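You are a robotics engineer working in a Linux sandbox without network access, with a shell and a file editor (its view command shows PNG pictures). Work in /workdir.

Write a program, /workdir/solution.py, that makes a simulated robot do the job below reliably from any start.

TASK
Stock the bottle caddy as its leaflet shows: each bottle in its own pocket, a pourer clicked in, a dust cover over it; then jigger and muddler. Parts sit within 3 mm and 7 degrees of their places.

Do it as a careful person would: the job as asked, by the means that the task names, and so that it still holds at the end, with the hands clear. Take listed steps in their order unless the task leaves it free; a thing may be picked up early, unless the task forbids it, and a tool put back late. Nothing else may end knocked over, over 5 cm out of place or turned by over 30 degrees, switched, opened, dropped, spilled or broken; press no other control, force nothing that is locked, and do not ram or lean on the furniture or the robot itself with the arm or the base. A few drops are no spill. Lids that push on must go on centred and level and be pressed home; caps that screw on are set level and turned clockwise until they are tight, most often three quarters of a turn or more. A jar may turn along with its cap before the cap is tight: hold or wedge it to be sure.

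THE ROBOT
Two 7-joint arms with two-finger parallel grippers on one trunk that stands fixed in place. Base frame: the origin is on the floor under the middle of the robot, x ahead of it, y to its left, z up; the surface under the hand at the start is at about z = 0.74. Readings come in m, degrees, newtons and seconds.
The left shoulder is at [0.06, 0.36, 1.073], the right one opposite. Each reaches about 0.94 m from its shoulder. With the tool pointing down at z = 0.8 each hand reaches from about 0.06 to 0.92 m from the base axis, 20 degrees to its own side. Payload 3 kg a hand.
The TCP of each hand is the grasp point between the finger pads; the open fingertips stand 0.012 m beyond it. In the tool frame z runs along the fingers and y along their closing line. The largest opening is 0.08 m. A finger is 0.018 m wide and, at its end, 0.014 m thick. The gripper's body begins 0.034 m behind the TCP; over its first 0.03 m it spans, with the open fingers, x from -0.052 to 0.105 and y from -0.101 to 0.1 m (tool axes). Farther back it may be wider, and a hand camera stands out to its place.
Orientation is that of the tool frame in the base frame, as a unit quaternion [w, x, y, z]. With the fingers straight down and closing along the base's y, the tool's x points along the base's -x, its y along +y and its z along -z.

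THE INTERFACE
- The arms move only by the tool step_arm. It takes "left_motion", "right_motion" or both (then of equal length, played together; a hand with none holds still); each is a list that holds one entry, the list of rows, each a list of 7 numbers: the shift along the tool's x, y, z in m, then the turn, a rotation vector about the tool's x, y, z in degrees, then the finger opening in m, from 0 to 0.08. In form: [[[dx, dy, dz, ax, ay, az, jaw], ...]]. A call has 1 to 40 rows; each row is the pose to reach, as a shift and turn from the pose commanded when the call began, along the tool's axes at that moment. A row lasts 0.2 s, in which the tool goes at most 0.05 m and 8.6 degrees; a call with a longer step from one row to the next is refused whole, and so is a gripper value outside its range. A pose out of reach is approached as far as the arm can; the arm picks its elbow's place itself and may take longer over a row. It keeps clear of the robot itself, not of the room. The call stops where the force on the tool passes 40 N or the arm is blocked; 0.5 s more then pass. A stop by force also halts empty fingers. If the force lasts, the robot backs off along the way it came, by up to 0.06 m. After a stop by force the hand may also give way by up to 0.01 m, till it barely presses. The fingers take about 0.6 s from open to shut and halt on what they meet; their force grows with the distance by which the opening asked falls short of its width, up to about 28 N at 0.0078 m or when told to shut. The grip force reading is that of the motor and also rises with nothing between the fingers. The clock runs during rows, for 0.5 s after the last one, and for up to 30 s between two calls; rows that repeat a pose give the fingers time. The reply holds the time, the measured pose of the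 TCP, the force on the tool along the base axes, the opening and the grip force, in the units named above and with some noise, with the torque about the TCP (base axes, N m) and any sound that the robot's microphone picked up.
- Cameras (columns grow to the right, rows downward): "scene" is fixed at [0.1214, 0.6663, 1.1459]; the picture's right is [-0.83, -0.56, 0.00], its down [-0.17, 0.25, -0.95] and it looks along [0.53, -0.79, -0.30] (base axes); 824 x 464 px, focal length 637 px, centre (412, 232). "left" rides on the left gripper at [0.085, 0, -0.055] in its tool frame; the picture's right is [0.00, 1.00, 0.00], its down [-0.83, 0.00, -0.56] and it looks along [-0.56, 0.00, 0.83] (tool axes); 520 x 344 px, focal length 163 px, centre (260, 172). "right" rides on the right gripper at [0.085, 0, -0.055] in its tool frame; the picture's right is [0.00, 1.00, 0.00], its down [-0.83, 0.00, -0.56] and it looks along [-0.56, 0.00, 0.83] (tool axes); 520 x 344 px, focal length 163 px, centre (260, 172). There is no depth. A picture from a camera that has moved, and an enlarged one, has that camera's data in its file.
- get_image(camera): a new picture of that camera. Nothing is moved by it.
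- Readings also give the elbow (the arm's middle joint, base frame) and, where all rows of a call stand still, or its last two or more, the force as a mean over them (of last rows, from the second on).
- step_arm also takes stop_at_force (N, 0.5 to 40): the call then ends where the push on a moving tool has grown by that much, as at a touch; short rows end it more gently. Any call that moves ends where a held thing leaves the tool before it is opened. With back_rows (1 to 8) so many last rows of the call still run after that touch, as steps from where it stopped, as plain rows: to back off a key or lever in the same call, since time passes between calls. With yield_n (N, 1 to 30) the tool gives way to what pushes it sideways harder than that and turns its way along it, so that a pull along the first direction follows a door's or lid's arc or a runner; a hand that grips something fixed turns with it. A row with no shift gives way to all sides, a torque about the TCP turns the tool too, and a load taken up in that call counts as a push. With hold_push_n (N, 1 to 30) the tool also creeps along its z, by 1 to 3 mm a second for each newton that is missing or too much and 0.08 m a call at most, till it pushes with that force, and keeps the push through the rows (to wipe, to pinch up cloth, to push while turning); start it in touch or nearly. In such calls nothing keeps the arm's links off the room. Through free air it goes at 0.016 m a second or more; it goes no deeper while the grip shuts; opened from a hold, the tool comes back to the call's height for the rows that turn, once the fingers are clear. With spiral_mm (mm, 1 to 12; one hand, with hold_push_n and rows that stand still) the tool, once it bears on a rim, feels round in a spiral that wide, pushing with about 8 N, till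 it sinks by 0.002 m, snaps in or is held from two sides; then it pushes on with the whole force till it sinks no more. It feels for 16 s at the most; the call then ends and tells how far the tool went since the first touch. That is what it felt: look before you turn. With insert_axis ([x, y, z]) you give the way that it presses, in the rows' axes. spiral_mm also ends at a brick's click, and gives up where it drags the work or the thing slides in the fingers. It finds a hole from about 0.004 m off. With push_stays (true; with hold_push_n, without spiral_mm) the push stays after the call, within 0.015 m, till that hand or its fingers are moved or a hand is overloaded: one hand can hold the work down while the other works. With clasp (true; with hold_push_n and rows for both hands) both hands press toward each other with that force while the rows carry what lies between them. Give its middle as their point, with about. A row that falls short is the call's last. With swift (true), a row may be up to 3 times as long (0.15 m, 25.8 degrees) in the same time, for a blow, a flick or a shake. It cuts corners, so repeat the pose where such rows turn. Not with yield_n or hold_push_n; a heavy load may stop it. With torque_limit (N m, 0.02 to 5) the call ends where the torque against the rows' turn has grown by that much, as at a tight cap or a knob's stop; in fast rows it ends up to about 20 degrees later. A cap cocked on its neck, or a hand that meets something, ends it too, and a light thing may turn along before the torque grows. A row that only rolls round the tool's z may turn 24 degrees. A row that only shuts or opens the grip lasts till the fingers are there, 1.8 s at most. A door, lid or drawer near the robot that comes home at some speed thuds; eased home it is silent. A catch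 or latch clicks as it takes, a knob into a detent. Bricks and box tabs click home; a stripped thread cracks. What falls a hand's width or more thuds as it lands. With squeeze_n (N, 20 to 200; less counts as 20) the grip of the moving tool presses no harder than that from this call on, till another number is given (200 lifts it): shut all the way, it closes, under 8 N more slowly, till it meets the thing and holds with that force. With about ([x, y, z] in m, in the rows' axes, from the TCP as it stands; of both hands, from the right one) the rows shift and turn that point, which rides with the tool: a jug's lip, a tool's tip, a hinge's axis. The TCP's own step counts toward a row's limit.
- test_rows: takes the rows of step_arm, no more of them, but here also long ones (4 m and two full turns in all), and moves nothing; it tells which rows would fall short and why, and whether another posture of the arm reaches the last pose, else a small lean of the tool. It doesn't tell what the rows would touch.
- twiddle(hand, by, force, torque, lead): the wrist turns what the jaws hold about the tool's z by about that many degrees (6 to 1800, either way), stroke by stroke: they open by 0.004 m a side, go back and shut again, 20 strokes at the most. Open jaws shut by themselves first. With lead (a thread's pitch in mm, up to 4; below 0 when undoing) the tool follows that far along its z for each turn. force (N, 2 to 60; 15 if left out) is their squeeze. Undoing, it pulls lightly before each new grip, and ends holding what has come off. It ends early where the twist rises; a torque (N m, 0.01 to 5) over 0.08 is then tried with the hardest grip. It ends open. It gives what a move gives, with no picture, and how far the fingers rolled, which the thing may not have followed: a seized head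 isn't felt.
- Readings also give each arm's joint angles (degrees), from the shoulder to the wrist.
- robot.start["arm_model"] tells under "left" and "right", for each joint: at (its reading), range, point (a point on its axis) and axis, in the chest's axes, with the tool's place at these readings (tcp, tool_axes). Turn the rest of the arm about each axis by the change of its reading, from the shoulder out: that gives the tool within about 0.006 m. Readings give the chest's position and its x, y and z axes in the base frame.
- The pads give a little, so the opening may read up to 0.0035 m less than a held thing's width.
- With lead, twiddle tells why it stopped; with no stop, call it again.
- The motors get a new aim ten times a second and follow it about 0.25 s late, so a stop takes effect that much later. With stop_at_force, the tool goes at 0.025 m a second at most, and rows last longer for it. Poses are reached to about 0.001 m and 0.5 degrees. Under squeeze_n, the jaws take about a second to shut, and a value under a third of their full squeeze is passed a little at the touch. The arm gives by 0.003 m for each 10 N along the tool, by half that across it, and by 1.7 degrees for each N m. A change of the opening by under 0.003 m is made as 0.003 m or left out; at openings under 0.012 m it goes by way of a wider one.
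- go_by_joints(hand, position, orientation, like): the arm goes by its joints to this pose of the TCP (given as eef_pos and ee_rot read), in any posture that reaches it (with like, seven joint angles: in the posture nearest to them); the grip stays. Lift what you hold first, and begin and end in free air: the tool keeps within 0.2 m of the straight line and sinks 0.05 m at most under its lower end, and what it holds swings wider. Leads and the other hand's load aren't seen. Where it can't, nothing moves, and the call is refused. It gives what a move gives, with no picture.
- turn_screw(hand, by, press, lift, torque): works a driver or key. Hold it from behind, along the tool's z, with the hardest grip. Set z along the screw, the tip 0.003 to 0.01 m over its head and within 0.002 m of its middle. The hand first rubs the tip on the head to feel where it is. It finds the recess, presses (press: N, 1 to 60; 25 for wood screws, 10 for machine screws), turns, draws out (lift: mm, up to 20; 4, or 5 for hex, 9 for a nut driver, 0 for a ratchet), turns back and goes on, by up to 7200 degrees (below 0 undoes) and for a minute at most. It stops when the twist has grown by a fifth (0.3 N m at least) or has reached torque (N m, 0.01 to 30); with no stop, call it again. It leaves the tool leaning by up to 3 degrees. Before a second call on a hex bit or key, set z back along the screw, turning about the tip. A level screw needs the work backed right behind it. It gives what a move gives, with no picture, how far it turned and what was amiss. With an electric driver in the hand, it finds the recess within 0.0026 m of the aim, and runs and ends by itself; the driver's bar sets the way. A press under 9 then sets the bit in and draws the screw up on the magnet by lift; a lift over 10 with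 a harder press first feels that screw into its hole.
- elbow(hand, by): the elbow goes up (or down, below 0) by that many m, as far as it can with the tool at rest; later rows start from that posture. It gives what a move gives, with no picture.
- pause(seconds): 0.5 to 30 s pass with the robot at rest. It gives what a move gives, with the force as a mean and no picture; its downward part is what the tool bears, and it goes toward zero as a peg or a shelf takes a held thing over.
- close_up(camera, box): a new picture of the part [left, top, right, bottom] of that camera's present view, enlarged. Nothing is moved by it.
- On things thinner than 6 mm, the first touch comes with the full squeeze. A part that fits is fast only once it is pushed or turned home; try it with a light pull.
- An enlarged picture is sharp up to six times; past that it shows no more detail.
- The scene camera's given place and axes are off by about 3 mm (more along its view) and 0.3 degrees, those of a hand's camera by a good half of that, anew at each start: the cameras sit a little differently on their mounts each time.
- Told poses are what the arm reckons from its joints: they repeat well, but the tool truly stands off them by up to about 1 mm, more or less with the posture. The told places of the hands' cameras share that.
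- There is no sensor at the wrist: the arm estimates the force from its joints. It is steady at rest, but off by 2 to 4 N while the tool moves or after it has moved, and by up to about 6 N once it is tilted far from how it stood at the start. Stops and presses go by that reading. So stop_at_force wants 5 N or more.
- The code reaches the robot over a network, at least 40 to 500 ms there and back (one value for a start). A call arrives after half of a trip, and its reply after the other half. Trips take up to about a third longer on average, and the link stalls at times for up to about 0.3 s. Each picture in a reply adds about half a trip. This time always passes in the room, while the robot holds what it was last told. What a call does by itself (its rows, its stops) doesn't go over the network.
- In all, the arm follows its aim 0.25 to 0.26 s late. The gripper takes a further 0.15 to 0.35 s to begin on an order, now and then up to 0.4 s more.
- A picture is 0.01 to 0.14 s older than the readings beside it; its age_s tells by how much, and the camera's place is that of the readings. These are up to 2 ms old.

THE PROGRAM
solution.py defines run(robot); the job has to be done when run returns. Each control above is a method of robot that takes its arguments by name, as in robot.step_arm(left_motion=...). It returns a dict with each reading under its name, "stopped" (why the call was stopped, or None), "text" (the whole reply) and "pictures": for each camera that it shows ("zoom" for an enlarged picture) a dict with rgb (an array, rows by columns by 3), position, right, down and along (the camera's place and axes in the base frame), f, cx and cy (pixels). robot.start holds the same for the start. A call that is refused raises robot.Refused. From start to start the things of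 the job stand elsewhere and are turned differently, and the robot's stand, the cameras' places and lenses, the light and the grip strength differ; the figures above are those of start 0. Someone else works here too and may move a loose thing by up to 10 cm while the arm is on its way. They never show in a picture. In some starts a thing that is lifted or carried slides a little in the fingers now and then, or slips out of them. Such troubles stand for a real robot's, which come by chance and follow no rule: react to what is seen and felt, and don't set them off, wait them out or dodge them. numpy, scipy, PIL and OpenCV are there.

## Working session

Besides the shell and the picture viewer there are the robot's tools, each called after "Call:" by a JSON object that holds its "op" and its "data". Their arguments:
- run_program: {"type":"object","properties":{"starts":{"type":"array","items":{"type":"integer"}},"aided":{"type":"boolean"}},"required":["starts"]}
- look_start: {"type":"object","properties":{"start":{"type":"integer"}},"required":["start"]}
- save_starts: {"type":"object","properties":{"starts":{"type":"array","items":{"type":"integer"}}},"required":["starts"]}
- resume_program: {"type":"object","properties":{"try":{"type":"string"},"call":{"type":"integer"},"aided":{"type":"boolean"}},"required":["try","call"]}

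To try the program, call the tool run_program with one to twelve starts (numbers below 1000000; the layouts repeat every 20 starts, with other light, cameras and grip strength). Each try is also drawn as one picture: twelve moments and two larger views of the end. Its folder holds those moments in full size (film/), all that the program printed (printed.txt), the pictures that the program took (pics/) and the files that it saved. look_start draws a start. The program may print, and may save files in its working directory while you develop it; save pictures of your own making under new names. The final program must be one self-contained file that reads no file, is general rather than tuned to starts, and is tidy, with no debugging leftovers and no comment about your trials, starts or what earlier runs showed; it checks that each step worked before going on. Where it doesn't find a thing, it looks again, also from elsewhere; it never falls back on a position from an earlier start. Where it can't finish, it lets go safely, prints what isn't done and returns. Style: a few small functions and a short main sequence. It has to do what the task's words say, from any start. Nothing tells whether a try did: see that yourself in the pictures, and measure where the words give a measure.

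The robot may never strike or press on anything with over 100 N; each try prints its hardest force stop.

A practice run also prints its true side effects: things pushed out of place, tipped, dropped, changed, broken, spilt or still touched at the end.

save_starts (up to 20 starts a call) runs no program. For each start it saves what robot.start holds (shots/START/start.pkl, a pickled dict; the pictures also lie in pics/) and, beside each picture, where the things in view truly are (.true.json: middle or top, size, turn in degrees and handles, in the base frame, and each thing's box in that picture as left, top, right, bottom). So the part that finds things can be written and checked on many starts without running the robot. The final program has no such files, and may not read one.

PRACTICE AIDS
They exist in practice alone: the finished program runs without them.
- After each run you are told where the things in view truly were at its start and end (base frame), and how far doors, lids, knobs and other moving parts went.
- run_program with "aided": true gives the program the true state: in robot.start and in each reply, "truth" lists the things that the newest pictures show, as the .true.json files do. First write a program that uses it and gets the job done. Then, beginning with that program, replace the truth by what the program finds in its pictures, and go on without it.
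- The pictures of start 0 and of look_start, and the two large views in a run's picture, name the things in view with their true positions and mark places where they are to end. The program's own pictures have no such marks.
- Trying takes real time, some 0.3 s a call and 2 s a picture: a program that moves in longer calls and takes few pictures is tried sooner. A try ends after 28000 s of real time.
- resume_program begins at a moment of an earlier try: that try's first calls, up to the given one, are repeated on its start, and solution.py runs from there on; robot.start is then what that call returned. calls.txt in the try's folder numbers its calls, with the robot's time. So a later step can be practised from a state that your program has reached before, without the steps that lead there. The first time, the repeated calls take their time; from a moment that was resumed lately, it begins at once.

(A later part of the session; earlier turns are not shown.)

View /workdir/v/a.png

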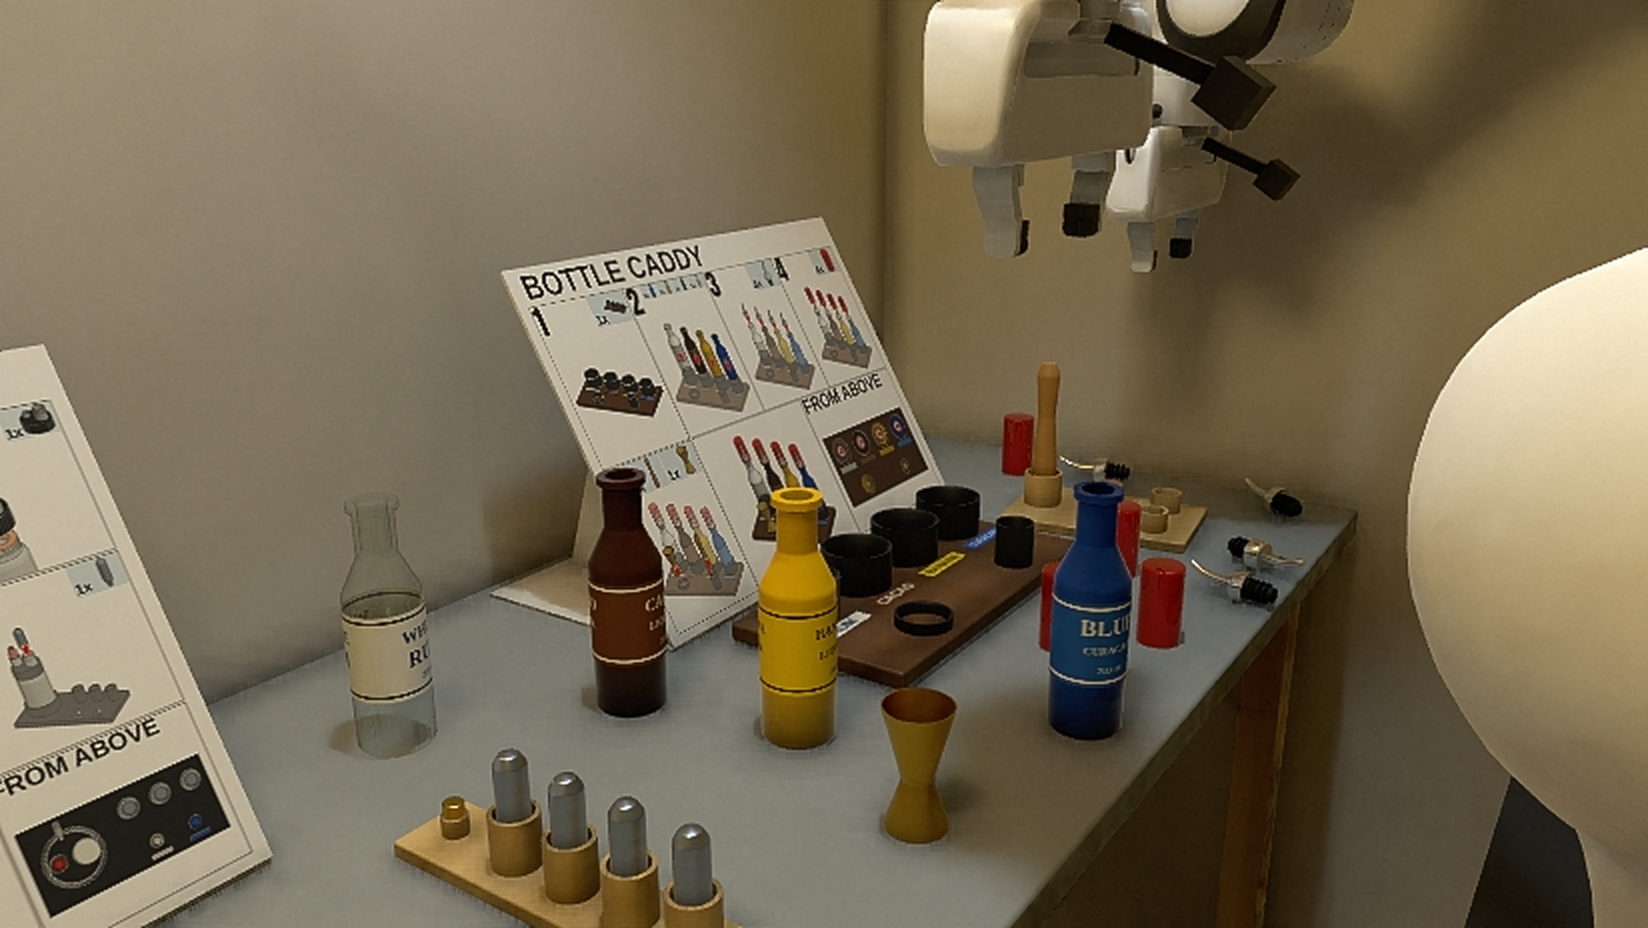

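View /workdir/v/b.png

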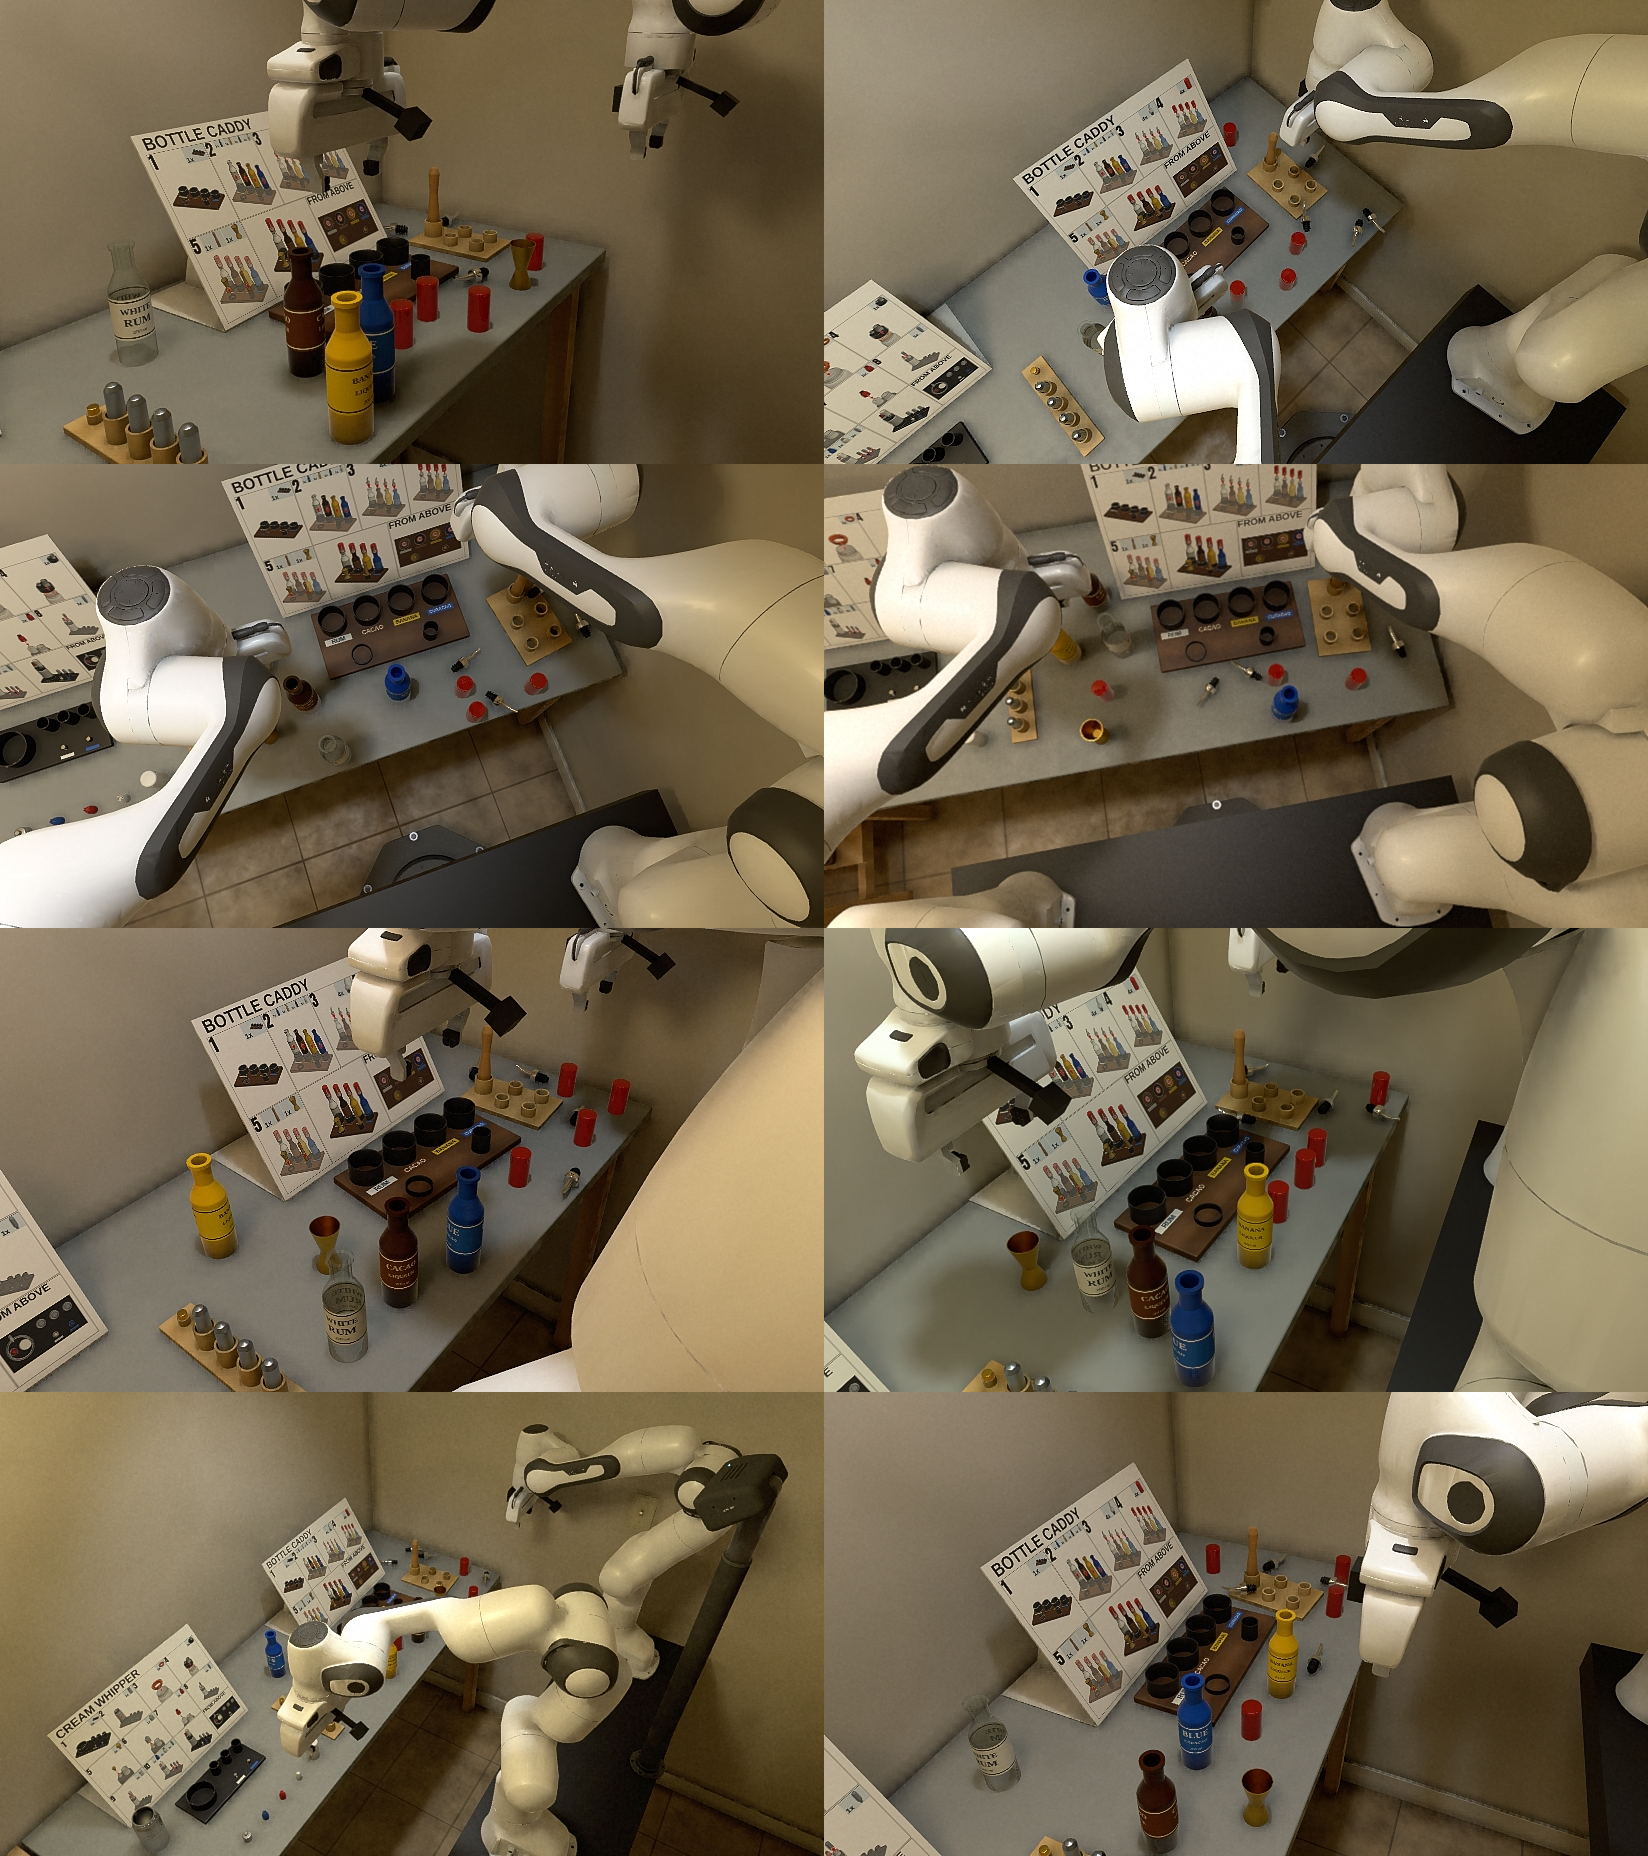

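```bash
cd /workdir; python3 -c "
from PIL import Image
ims=[Image.open(f'shots/{i}/pics/000_scene.png') for i in range(9,20)]
print([m.size for m in ims])
W=Image.new('RGB',(1650,310*4))
for i,m in enumerate(ims): W.paste(m.resize((550,310)),((i%3)*550,(i//3)*310))
W.save('v/b.png')
W=Image.new('RGB',(520*4,344*3))
for i in range(6):
  for j,c in enumerate(['left','right']):
    m=Image.open(f'shots/{i+1}/pics/000_{c}.png'); W.paste(m,(((i%2)*2+j)*520,(i//2)*344))
W.save('v/a.png')
"
python3 - <<'E'
import json,pickle,numpy as np
import matplotlib
E
python3 - <<'E'
import json,pickle,numpy as np
for s in range(20):
    th={}
    for c in ['scene','left','right']:
        for t in json.load(open(f'/workdir/shots/{s}/pics/000_{c}.true.json'))['things']:
            th[(t['name'],tuple(t['centre']))]=t
    d=pickle.load(open(f'/workdir/shots/{s}/start.pkl','rb'))
    cad=[t for t in th.values() if t['name']=='bottle caddy'][0]
    mud=[t for t in th.values() if 'muddler' in t['name']][0]
    print(s,cad['centre'],cad['yaw'],mud['centre'],'L',d['left_eef_pos'],d['left_ee_rot'],'R',d['right_eef_pos'],d['right_ee_rot'],'sc',d['pictures']['scene']['position'],d['pictures']['scene']['f'],d['pictures']['left']['f'],d['pictures']['right']['f'],d['pictures']['left']['rgb'].shape, d['chest position'])
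E
```

```text
[(824, 464), (824, 464), (824, 464), (824, 464), (824, 464), (824, 464), (824, 464), (824, 464), (824, 464), (824, 464), (824, 464)]
0 [0.592, -0.16, 0.765] -90.0 [0.6, -0.403, 0.817] L [0.4087, 0.038, 1.0673] [-0.001, -0.001, 1.0, 0.001] R [0.5171, -0.4509, 0.9903] [0.001, -0.001, 1.0, -0.001] sc [0.1214 0.6663 1.1459] 637.4 163.3 163.3 (344, 520, 3) [0.0001, 0.0001, 1.0732]
1 [0.792, -0.16, 0.765] -90.0 [0.851, -0.435, 0.817] L [0.6832, 0.0163, 0.9922] [0.0, 0.0, 1.0, 0.0] R [0.4473, -0.3746, 0.9861] [0.0, 0.0, 1.0, 0.0] sc [0.2144 0.5693 1.1729] 637.4 163.3 163.3 (344, 520, 3) [-0.0, 0.0, 1.0729]
2 [0.648, -0.097, 0.765] -87.0 [0.695, -0.365, 0.817] L [0.4779, 0.0834, 1.0313] [0.0, 0.0, 1.0, 0.0] R [0.5838, -0.3635, 1.0372] [0.0, -0.001, 1.0, 0.0] sc [0.3023 0.1191 1.7712] 482.3 163.3 163.3 (344, 520, 3) [0.0001, 0.0, 1.073]
3 [0.655, -0.107, 0.765] -91.0 [0.63, -0.376, 0.817] L [0.5557, 0.1618, 1.0355] [0.0, 0.0, 1.0, 0.0] R [0.6208, -0.3063, 1.0757] [0.0, 0.0, 1.0, 0.0] sc [ 0.2679 -0.0208  1.7894] 524.1 163.3 163.3 (344, 520, 3) [0.0001, -0.0001, 1.0729]
4 [0.546, -0.111, 0.765] -89.0 [0.589, -0.35, 0.817] L [0.506, 0.1832, 1.0823] [0.0, 0.0, 1.0, 0.0] R [0.5536, -0.3417, 1.001] [0.0, -0.001, 1.0, 0.0] sc [ 0.1527 -0.0585  1.8167] 542.2 163.3 163.3 (344, 520, 3) [-0.0001, -0.0, 1.0729]
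5 [0.533, -0.132, 0.765] -98.0 [0.583, -0.371, 0.817] L [0.4072, 0.0525, 1.0697] [0.0, -0.001, 1.0, 0.0] R [0.3951, -0.3725, 0.9949] [0.0, 0.0, 1.0, 0.0] sc [0.0373 0.5592 1.3999] 637.4 163.3 163.3 (344, 520, 3) [0.0, -0.0001, 1.073]
6 [0.522, -0.101, 0.765] -93.0 [0.595, -0.365, 0.817] L [0.5971, 0.2198, 1.0247] [0.0, -0.001, 1.0, 0.0] R [0.4731, -0.2134, 1.066] [0.001, 0.0, 1.0, 0.0] sc [0.1294 0.5946 1.4156] 637.4 163.3 163.3 (344, 520, 3) [0.0001, 0.0, 1.073]
7 [0.745, -0.096, 0.765] -87.0 [0.759, -0.372, 0.817] L [0.4388, 0.5407, 1.0836] [-0.001, 0.0, 1.0, -0.001] R [0.4107, -0.4171, 1.0735] [0.0, 0.0, 1.0, 0.0] sc [-0.1356  1.1458  2.1462] 637.4 163.3 163.3 (344, 520, 3) [0.0, -0.0002, 1.073]
8 [0.803, -0.162, 0.765] -89.0 [0.825, -0.41, 0.817] L [0.4836, 0.0399, 1.0423] [0.0, -0.001, 1.0, 0.0] R [0.4504, -0.3414, 0.9843] [0.0, 0.0, 1.0, 0.0] sc [0.4449 0.5681 1.4379] 581.9 163.3 163.3 (344, 520, 3) [-0.0, 0.0001, 1.073]
9 [0.641, -0.209, 0.765] -88.0 [0.695, -0.465, 0.817] L [0.5528, 0.0147, 1.0127] [0.0, 0.0, 1.0, 0.0] R [0.49, -0.4792, 1.0116] [0.0, 0.0, 1.0, 0.0] sc [0.3116 0.6977 1.1616] 637.4 163.3 163.3 (344, 520, 3) [0.0001, 0.0, 1.073]
10 [0.692, -0.16, 0.765] -90.0 [0.744, -0.407, 0.817] L [0.6317, 0.1644, 1.0635] [0.0, -0.001, 1.0, 0.0] R [0.4163, -0.3171, 0.9965] [0.0, -0.001, 1.0, 0.0] sc [ 0.371  -0.477   1.7586] 461.8 163.3 163.3 (344, 520, 3) [-0.0001, -0.0002, 1.073]
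11 [0.527, -0.103, 0.765] -85.0 [0.578, -0.361, 0.817] L [0.4973, 0.1286, 1.0728] [0.0, 0.0, 1.0, 0.0] R [0.5452, -0.3225, 1.0533] [-0.001, -0.001, 1.0, 0.0] sc [ 0.0532 -0.0772  1.7331] 609.2 163.3 163.3 (344, 520, 3) [0.0001, 0.0001, 1.0728]
12 [0.599, -0.074, 0.765] -91.0 [0.688, -0.348, 0.817] L [0.5576, 0.1444, 1.0913] [0.0, 0.0, 1.0, 0.0] R [0.4595, -0.276, 1.0577] [0.0, -0.001, 1.0, 0.0] sc [0.1013 0.5506 1.4433] 637.4 163.3 163.3 (344, 520, 3) [0.0001, -0.0, 1.0732]
13 [0.683, -0.107, 0.765] -91.0 [0.748, -0.346, 0.817] L [0.4076, 0.0456, 1.0497] [-0.002, -0.001, 1.0, 0.0] R [0.4648, -0.2855, 1.0131] [-0.001, 0.001, 1.0, 0.0] sc [0.273  0.9173 1.5129] 637.4 163.3 163.3 (344, 520, 3) [0.0, 0.0, 1.073]
14 [0.492, -0.26, 0.765] -90.0 [0.597, -0.554, 0.817] L [0.4073, -0.0524, 1.0656] [0.0, 0.0, 1.0, 0.0] R [0.352, -0.5377, 1.0307] [0.0, 0.0, 1.0, 0.0] sc [-0.1037  0.2253  1.5209] 637.4 163.3 163.3 (344, 520, 3) [0.0001, -0.0001, 1.073]
15 [0.551, -0.126, 0.765] -89.0 [0.604, -0.365, 0.817] L [0.4847, 0.0205, 1.0457] [-0.001, -0.001, 1.0, 0.0] R [0.4045, -0.3213, 1.0462] [0.0, 0.0, 1.0, 0.0] sc [-0.5653  1.8455  1.2312] 637.4 163.3 163.3 (344, 520, 3) [-0.0001, -0.0, 1.073]
16 [0.642, -0.11, 0.765] -90.0 [0.694, -0.35, 0.817] L [0.5802, 0.1143, 0.9838] [0.001, 0.001, 1.0, 0.0] R [0.47, -0.3176, 1.087] [0.001, -0.003, 1.0, -0.001] sc [-0.0833 -0.003   1.5162] 292.1 163.3 163.3 (344, 520, 3) [-0.0, -0.0, 1.073]
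17 [0.642, -0.11, 0.765] -90.0 [0.697, -0.36, 0.817] L [0.5542, -0.0338, 1.087] [0.0, 0.0, 1.0, 0.0] R [0.3841, -0.4035, 1.0002] [0.001, 0.0, 1.0, 0.0] sc [0.0798 0.5207 1.3772] 637.4 163.3 163.3 (344, 520, 3) [0.0001, -0.0001, 1.0729]
18 [0.745, -0.135, 0.765] -87.0 [0.795, -0.365, 0.817] L [0.5078, 0.1655, 1.0538] [0.0, 0.002, 1.0, 0.001] R [0.4307, -0.2934, 1.0411] [0.0, 0.0, 1.0, 0.0] sc [ 0.3692 -0.4082  1.7644] 560.8 163.3 163.3 (344, 520, 3) [-0.0002, -0.0001, 1.073]
19 [0.539, -0.077, 0.765] -89.0 [0.566, -0.337, 0.817] L [0.4826, 0.0489, 1.0422] [0.0, 0.0, 1.0, 0.0] R [0.4571, -0.3209, 1.0471] [0.0, -0.001, 1.0, 0.0] sc [0.0191 0.8717 1.5259] 637.4 163.3 163.3 (344, 520, 3) [0.0, -0.0002, 1.0731]Traceback (most recent call last):
  File "<stdin>", line 2, in <module>
ModuleNotFoundError: No module named 'matplotlib'
```

View /workdir/v/b.png

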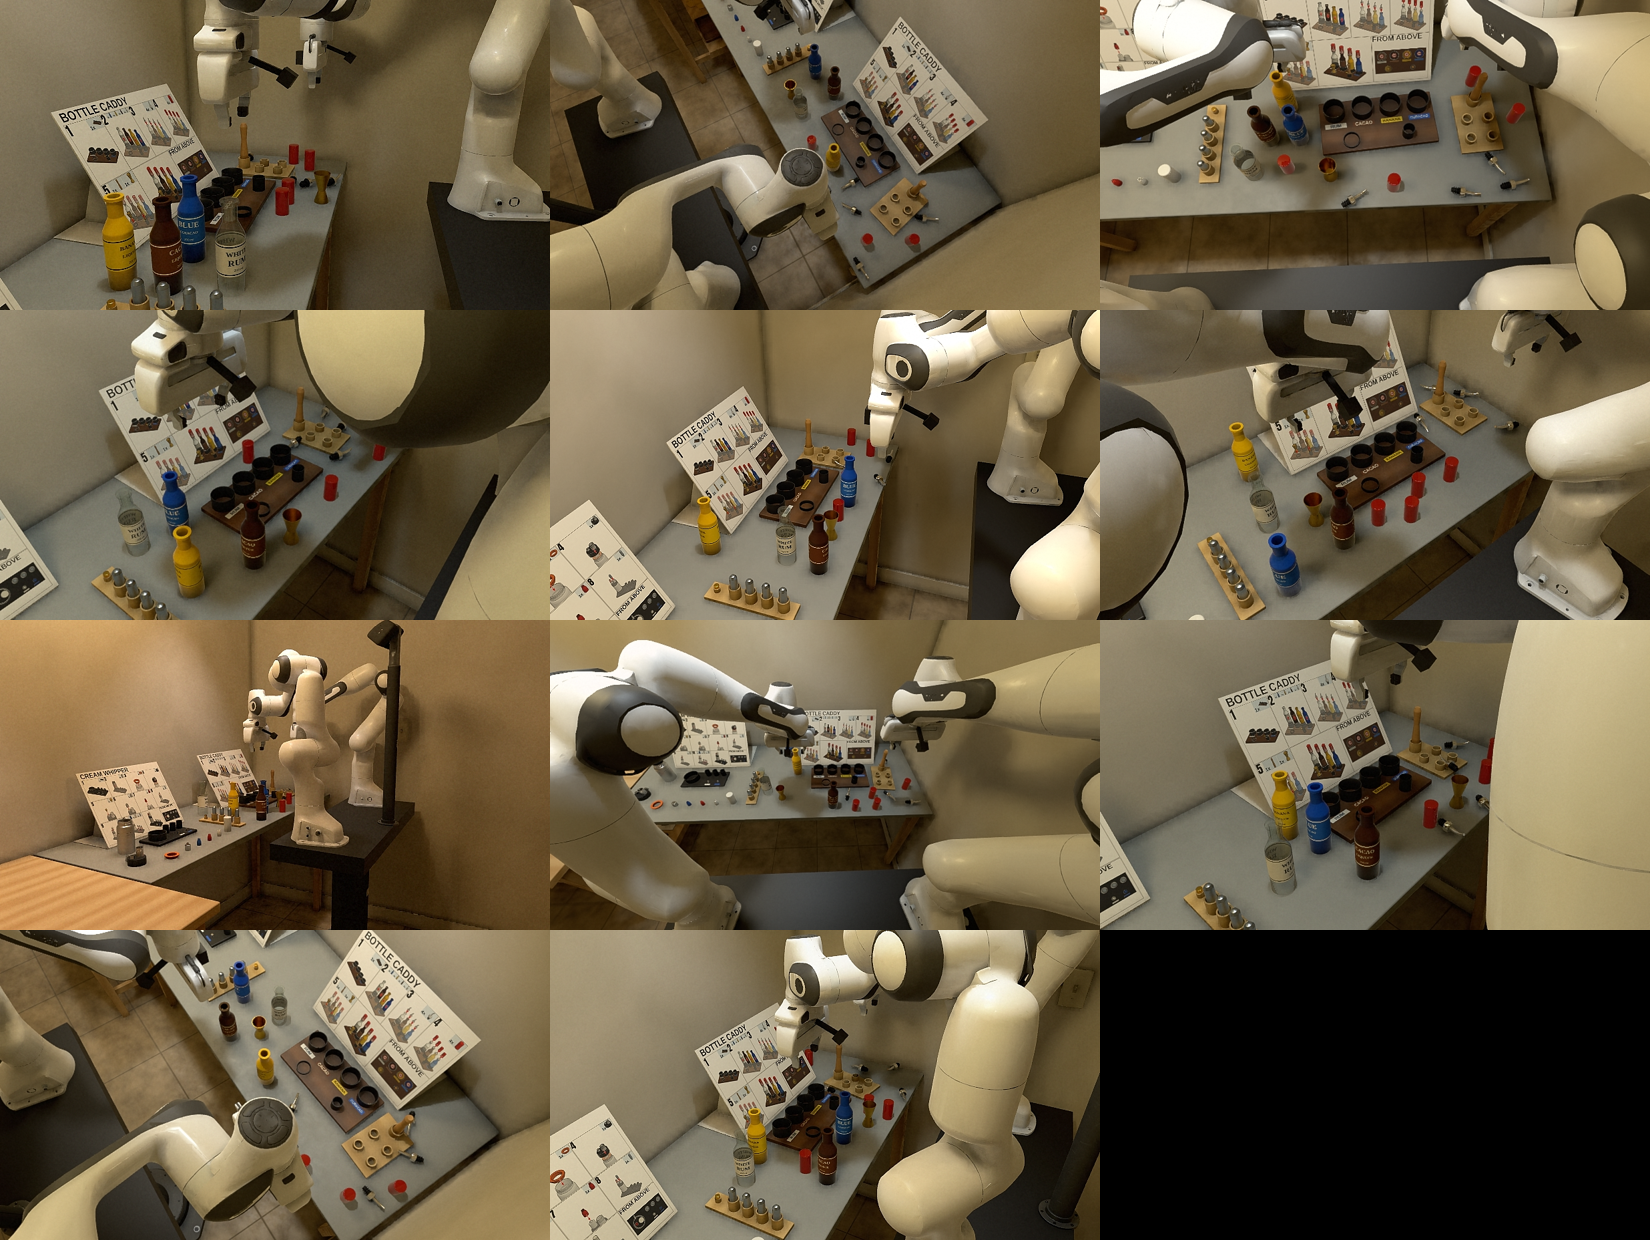

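View /workdir/v/a.png

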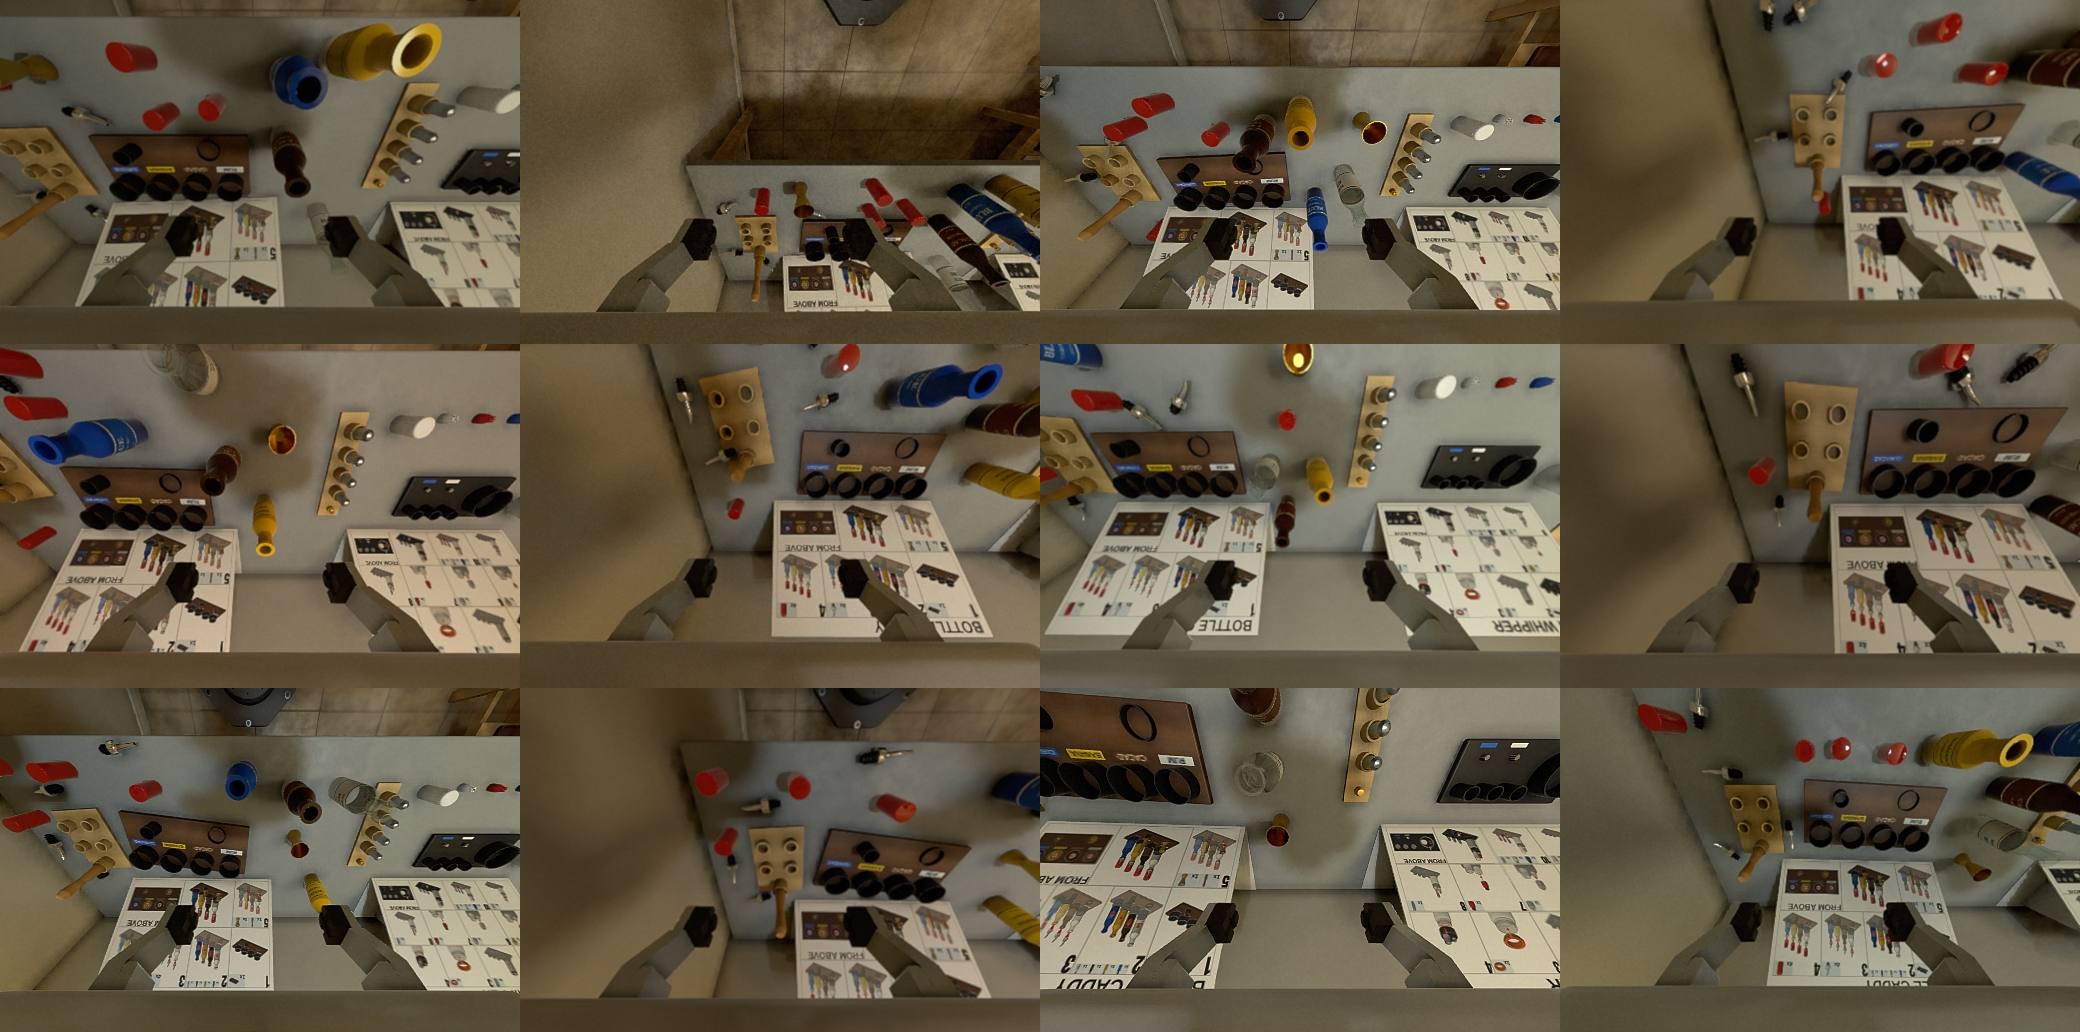

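```bash
cd /workdir; cat > solution.py <<'E'
import numpy as np, pickle
def run(robot):
    print(dir(robot))
    r=robot.close_up(camera='scene', box=[180,10,480,280]); print(r['text']); 
    for k,p in r['pictures'].items(): print(k,{a:(b if a!='rgb' else b.shape) for a,b in p.items()})
    r=robot.close_up(camera='scene', box=[360,130,470,220])
    r=robot.close_up(camera='scene', box=[280,160,390,250])
    r=robot.close_up(camera='scene', box=[220,190,330,270])
    r=robot.close_up(camera='scene', box=[290,60,440,180])
    r=robot.close_up(camera='scene', box=[450,90,660,290])
    r=robot.close_up(camera='right', box=[180,0,400,120])
    for k,p in r['pictures'].items(): print(k,{a:(b if a!='rgb' else b.shape) for a,b in p.items()})
    r=robot.get_image(camera='right'); print(r['text']); print(r.keys())
    r=robot.step_arm(right_motion=[[[0,0,-0.02,0,0,0,0.08]]]); print(r['text']); print(r.keys(), r['pictures'].keys())
    r=robot.test_rows(right_motion=[[[0,0,-0.02,0,0,0,0.08],[-1,0,-0.02,0,0,0,0.08]]]); print(r['text']); print(r)
E
```

```text
(no output)
```

Call:
{"op": "run_program", "data": {"starts": [5], "aided": true}}

```text
start 5: the program ran to its end; ended at 2 s after 10 calls; force stops 0; side effects: none; picture: runs/002_start5/film.png
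truly, at the start (base frame, m): bottle caddy middle [0.533, -0.132, 0.765], turned -98.0 degrees; white rum bottle middle [0.393, 0.228, 0.82], turned 32.0 degrees; dust cover middle [0.392, -0.179, 0.77], turned 119.0 degrees; cacao liqueur bottle middle [0.396, 0.125, 0.82], turned 49.0 degrees; dust cover middle [0.358, -0.344, 0.77], turned -142.0 degrees; banana liqueur bottle middle [0.655, 0.212, 0.82], turned 125.0 degrees; dust cover middle [0.457, -0.474, 0.77], turned -26.0 degrees; blue curacao bottle middle [0.363, 0.024, 0.82], turned 147.0 degrees; dust cover middle [0.353, -0.476, 0.77], turned 104.0 degrees; brass jigger middle [0.508, 0.142, 0.777], turned -59.0 degrees; beech muddler middle [0.583, -0.371, 0.817], turned -86.0 degrees; pourer middle [0.319, -0.211, 0.752], turned -82.0 degrees; pourer middle [0.396, -0.407, 0.753], turned -167.0 degrees; pourer middle [0.637, -0.43, 0.752], turned 110.0 degrees; pourer middle [0.537, -0.479, 0.752], turned 179.0 degrees; pourer drying block middle [0.523, -0.375, 0.76], turned -86.0 degrees
truly, at the end (base frame, m): bottle caddy middle [0.533, -0.132, 0.765], turned -98.0 degrees; white rum bottle middle [0.393, 0.228, 0.82], turned 32.0 degrees; dust cover middle [0.392, -0.179, 0.77], turned 119.0 degrees; cacao liqueur bottle middle [0.396, 0.125, 0.82], turned 49.0 degrees; dust cover middle [0.358, -0.344, 0.77], turned -142.0 degrees; banana liqueur bottle middle [0.655, 0.212, 0.82], turned 125.0 degrees; dust cover middle [0.457, -0.474, 0.77], turned -26.0 degrees; blue curacao bottle middle [0.363, 0.024, 0.82], turned 147.0 degrees; dust cover middle [0.353, -0.476, 0.77], turned 104.0 degrees; brass jigger middle [0.508, 0.142, 0.777], turned -59.0 degrees; beech muddler middle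 [0.583, -0.371, 0.817], turned -86.0 degrees; pourer middle [0.319, -0.211, 0.752], turned -82.0 degrees; pourer middle [0.396, -0.407, 0.753], turned -167.0 degrees; pourer middle [0.637, -0.43, 0.752], turned 110.0 degrees; pourer middle [0.537, -0.479, 0.752], turned 179.0 degrees; pourer drying block middle [0.523, -0.375, 0.76], turned -86.0 degrees
eaches the last pose from here)', 'right hand would fall short': 'row 2 (row 2: the arm is stretched; short by 0.547 m and 0.0 degrees; no clear posture reaches the last pose from here)', 'truth': [{'name': 'bottle caddy', 'centre': [0.533, -0.132, 0.765], 'size': [0.304, 0.148, 0.051], 'yaw': -98.0, 'tilt': 0, 'foot_top_z': [0.74, 0.791]}, {'name': 'white rum bottle', 'centre': [0.393, 0.228, 0.82], 'size': [0.048, 0.048, 0.16], 'yaw': 32.0, 'tilt': 0, 'foot_top_z': [0.74, 0.9]}, {'name': 'dust cover', 'centre': [0.392, -0.179, 0.77], 'size': [0.032, 0.032, 0.06], 'yaw': 119.0, 'tilt': 0, 'foot_top_z': [0.74, 0.8]}, {'name': 'cacao liqueur bottle', 'centre': [0.396, 0.125, 0.82], 'size': [0.048, 0.048, 0.16], 'yaw': 49.0, 'tilt': 0, 'foot_top_z': [0.74, 0.9]}, {'name': 'dust cover', 'centre': [0.358, -0.344, 0.77], 'size': [0.032, 0.032, 0.06], 'yaw': -142.0, 'tilt': 0, 'foot_top_z': [0.74, 0.8]}, {'name': 'banana liqueur bottle', 'centre': [0.655, 0.212, 0.82], 'size': [0.048, 0.048, 0.16], 'yaw': 125.0, 'tilt': 0, 'foot_top_z': [0.74, 0.9]}, {'name': 'dust cover', 'centre': [0.457, -0.474, 0.77], 'size': [0.032, 0.032, 0.06], 'yaw': -26.0, 'tilt': 0, 'foot_top_z': [0.74, 0.8]}, {'name': 'blue curacao bottle', 'centre': [0.363, 0.024, 0.82], 'size': [0.048, 0.048, 0.16], 'yaw': 147.0, 'tilt': 0, 'foot_top_z': [0.74, 0.9]}, {'name': 'dust cover', 'centre': [0.353, -0.476, 0.77], 'size': [0.032, 0.032, 0.06], 'yaw': 104.0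, 'tilt': 0, 'foot_top_z': [0.74, 0.8]}, {'name': 'brass jigger', 'centre': [0.508, 0.142, 0.777], 'size': [0.042, 0.04, 0.075], 'yaw': -59.0, 'tilt': 0, 'foot_top_z': [0.74, 0.815]}, {'name': 'beech muddler', 'centre': [0.583, -0.371, 0.817], 'size': [0.024, 0.024, 0.135], 'yaw': -86.0, 'tilt': 0, 'foot_top_z': [0.75, 0.885]}, {'name': 'pourer', 'centre': [0.319, -0.211, 0.752], 'size': [0.025, 0.025, 0.074], 'yaw': -82.0, 'tilt': 90, 'foot_top_z': [0.74, 0.765]}, {'name': 'pourer', 'centre': [0.396, -0.407, 0.753], 'size': [0.025, 0.025, 0.074], 'yaw': -167.0, 'tilt': 90, 'foot_top_z': [0.739, 0.766]}, {'name': 'pourer', 'centre': [0.637, -0.43, 0.752], 'size': [0.025, 0.025, 0.074], 'yaw': 110.0, 'tilt': 90, 'foot_top_z': [0.74, 0.765]}, {'name': 'pourer', 'centre': [0.537, -0.479, 0.752], 'size': [0.025, 0.025, 0.074], 'yaw': 179.0, 'tilt': 90, 'foot_top_z': [0.74, 0.765]}, {'name': 'pourer drying block', 'centre': [0.523, -0.375, 0.76], 'size': [0.11, 0.17, 0.04], 'yaw': -86.0, 'tilt': 0, 'foot_top_z': [0.74, 0.78]}], 'pictures': {}}
```

```bash
cd /workdir; ls -R runs/002_start5; cut -c1-900 runs/002_start5/printed.txt; cat runs/002_start5/calls.txt
```

```text
runs/002_start5:
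calls.txt
film
film.png
pics
printed.txt
solution.py

runs/002_start5/film:
00_0s.png
01_0s.png
02_0s.png
03_0s.png
04_0s.png
05_0s.png
06_2s.png
07_2s.png
08_2s.png
09_2s.png
10_2s.png
11_2s.png

runs/002_start5/pics:
000_left.json
000_left.png
000_right.json
000_right.png
000_scene.json
000_scene.png
001_zoom.json
001_zoom.png
002_zoom.json
002_zoom.png
003_zoom.json
003_zoom.png
004_zoom.json
004_zoom.png
005_zoom.json
005_zoom.png
006_zoom.json
006_zoom.png
007_zoom.json
007_zoom.png
008_right.json
008_right.png
['Refused', '__class__', '__copy__', '__deepcopy__', '__delattr__', '__dict__', '__dir__', '__doc__', '__eq__', '__firstlineno__', '__format__', '__ge__', '__getattr__', '__getattribute__', '__getstate__', '__gt__', '__hash__', '__init__', '__init_subclass__', '__le__', '__lt__', '__module__', '__ne__', '__new__', '__reduce__', '__reduce_ex__', '__repr__', '__setattr__', '__sizeof__', '__static_attributes__', '__str__', '__subclasshook__', '__weakref__', '_answer', '_n', 'start']
1.72 times; it has an f, cx and cy of its own
zoom {'position': array([0.0373, 0.5592, 1.3999]), 'right': array([-0.7905, -0.6125,  0.    ]), 'down': array([-0.372 ,  0.4801, -0.7945]), 'along': array([ 0.4866, -0.628 , -0.6073]), 'f': 1095.4, 'cx': 552.9, 'cy': 381.5, 'age_s': 0.126, 'rgb': (464, 824, 3)}
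zoom {'position': array([ 0.3085, -0.3722,  1.0495]), 'right': array([-1.e-03,  1.e+00, -8.e-04]), 'down': array([0.8269, 0.0014, 0.5625]), 'along': array([ 5.625e-01, -1.000e-04, -8.269e-01]), 'f': 385.9, 'cx': 189.1, 'cy': 406.5, 'age_s': 0.112, 'rgb': (344, 520, 3)}
taken
dict_keys(['stopped', 'text', 'taken', 'truth', 'pictures'])
clock: 1.8
left_eef_pos: [0.4073, 0.0525, 1.0697]
left_ee_rot: [0.0, -0.001, 1.0, 0.0]
left_force: [-0.5, 0.7, -0.2]
left_moment: [-0.07, -0.08, 0.02]
left_gripper_width: 0.08
left_grip_force: 0.0
left_joint angles: [31.5, -14.3, 9.5, 134.5, 2.7, 59.7, 39.4]
left_elbow: [0.0529, 0.3481, 1.3989]
right_eef_pos: [0.3948, -0.3729, 1.0147]
right_ee_rot: [0.0, 0.0, 1.0, 0.0]
right_force: [-1.5, 0.3, -0.4]
right_moment: [0.08, -0.03, -0.06]
right_gripper_width: 0.08
right_grip_force: 0.0
right_joint angles: [-6.4, -35.0, 4.4, 160.7, 3.1, 54.2, -4.7]
right_elbow: [-0.0521, -0.341, 1.3789]
right joints allow a turn about the tool's z of: [170.0, -260.0]
chest position: [0.0001, -0.0001, 1.073]
chest axes: [[1.0, 0.0, -0.0001], [0.0, 1.0, 0.0], [0.0001, 0.0, 1.0]]
dict_keys(['stopped', 'text', 'clock', 'left_eef_pos', 'left_ee_rot', 'left_force', 'left_moment', 'left_gripper_width', 'left_grip_force', 'left_joint angles', 'left_elbow', 'right_eef_pos', 'right_ee_rot', 'right_force', 'right_moment', 'right_gripper_width', 'right_grip_force', 'right_joint angles', 'right_elbow', "right joints allow a turn about the tool's z of", 'chest position', 'chest axes', 'truth', 'pictures']) dict_keys([])
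right hand would fall short: row 2 (row 2: the arm is stretched; short by 0.547 m and 0.0 degrees; no clear posture reaches the last pose from here)
{'stopped': None, 'text': 'right hand would fall short: row 2 (row 2: the arm is stretched; short by 0.547 m and 0.0 degrees; no clear posture reaches the last pose from here)', 'right hand would fall short': 'row 2 (row 2: the arm is stretched; short by 0.547 m and 0.0 degrees; no clear posture reaches the last pose from here)', 'truth': [{'name': 'bottle caddy', 'centre': [0.533, -0.132, 0.765], 'size': [0.304, 0.148, 0.051], 'yaw': -98.0, 'tilt': 0, 'foot_top_z': [0.74, 0.791]}, {'name': 'white rum bottle', 'centre': [0.393, 0.228, 0.82], 'size': [0.048, 0.048, 0.16], 'yaw': 32.0, 'tilt': 0, 'foot_top_z': [0.74, 0.9]}, {'name': 'dust cover', 'centre': [0.392, -0.179, 0.77], 'size': [0.032, 0.032, 0.06], 'yaw': 119.0, 'tilt': 0, 'foot_top_z': [0.74, 0.8]}, {'name': 'cacao liqueur bottle', 'centre': [0.396, 0.125, 0.82], 'size': [0.048, 0.048, 0.16], 'yaw': 49.0, 'tilt': 0, 'foot_top_z'
1 0.1 s close_up
2 0.2 s close_up
3 0.3 s close_up
4 0.5 s close_up
5 0.6 s close_up
6 0.7 s close_up
7 0.8 s close_up
8 0.9 s get_image
9 1.8 s step_arm
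10 1.9 s test_rows
```

View /workdir/runs/002_start5/film.png

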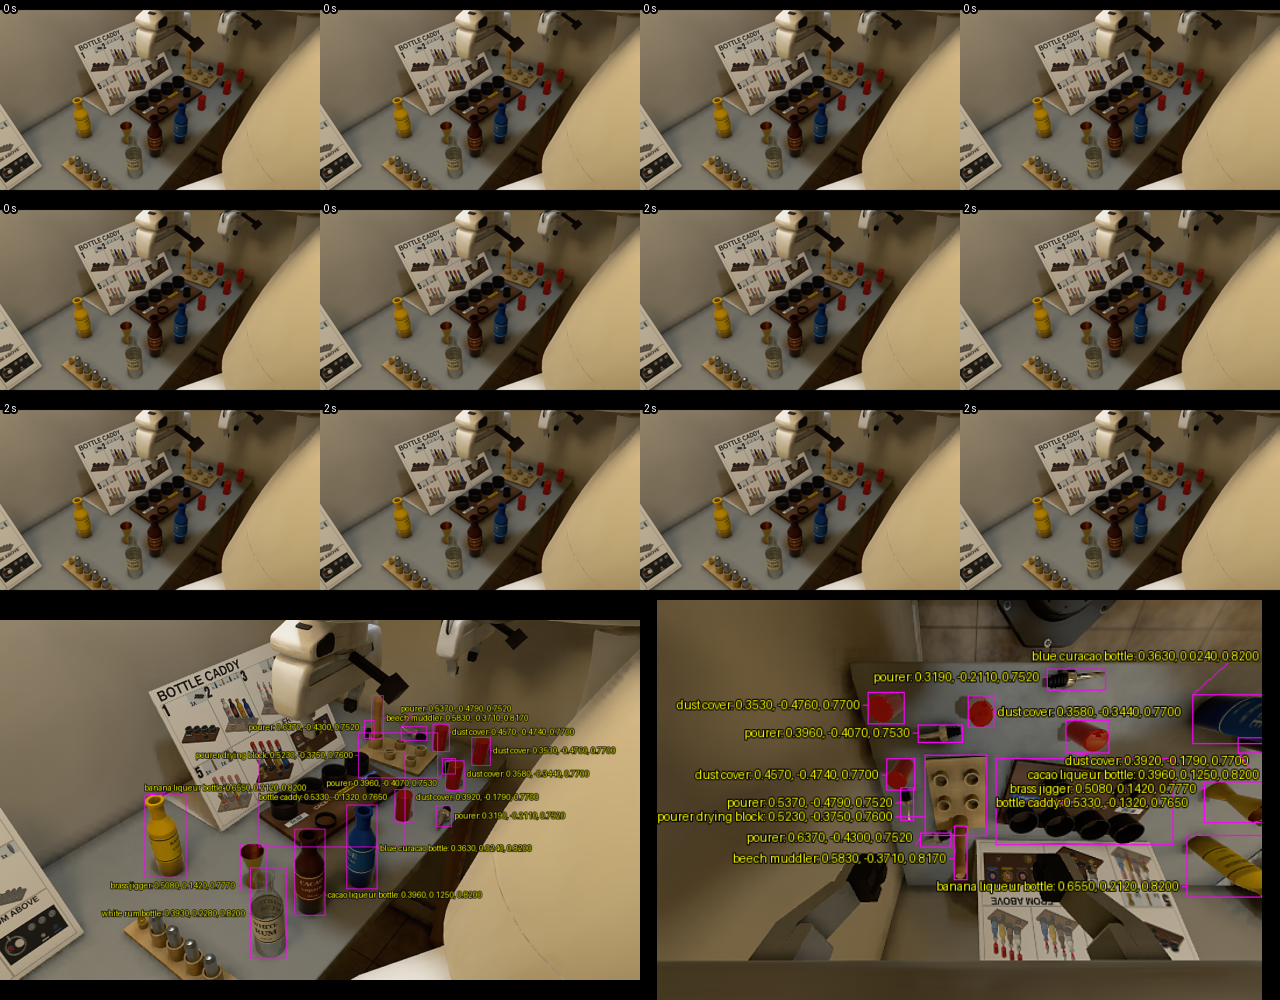

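```bash
cd /workdir; cat > sheet.py <<'E'
import sys
from PIL import Image
def sheet(files,cols,out,scale=1):
    ims=[Image.open(f).convert('RGB') if isinstance(f,str) else Image.fromarray(f) for f in files]
    if scale!=1: ims=[m.resize((int(m.width*scale),int(m.height*scale)),Image.LANCZOS) for m in ims]
    w=max(m.width for m in ims);h=max(m.height for m in ims)
    W=Image.new('RGB',(w*cols,h*((len(ims)+cols-1)//cols)))
    for i,m in enumerate(ims): W.paste(m,((i%cols)*w,(i//cols)*h))
    W.save(out)
if __name__=='__main__':
    sheet(sys.argv[3:],int(sys.argv[1]),'/workdir/v/a.png',float(sys.argv[2]))
E
python3 sheet.py 2 1 runs/002_start5/pics/00[1-7]_zoom.png
```

```text
(no output)
```

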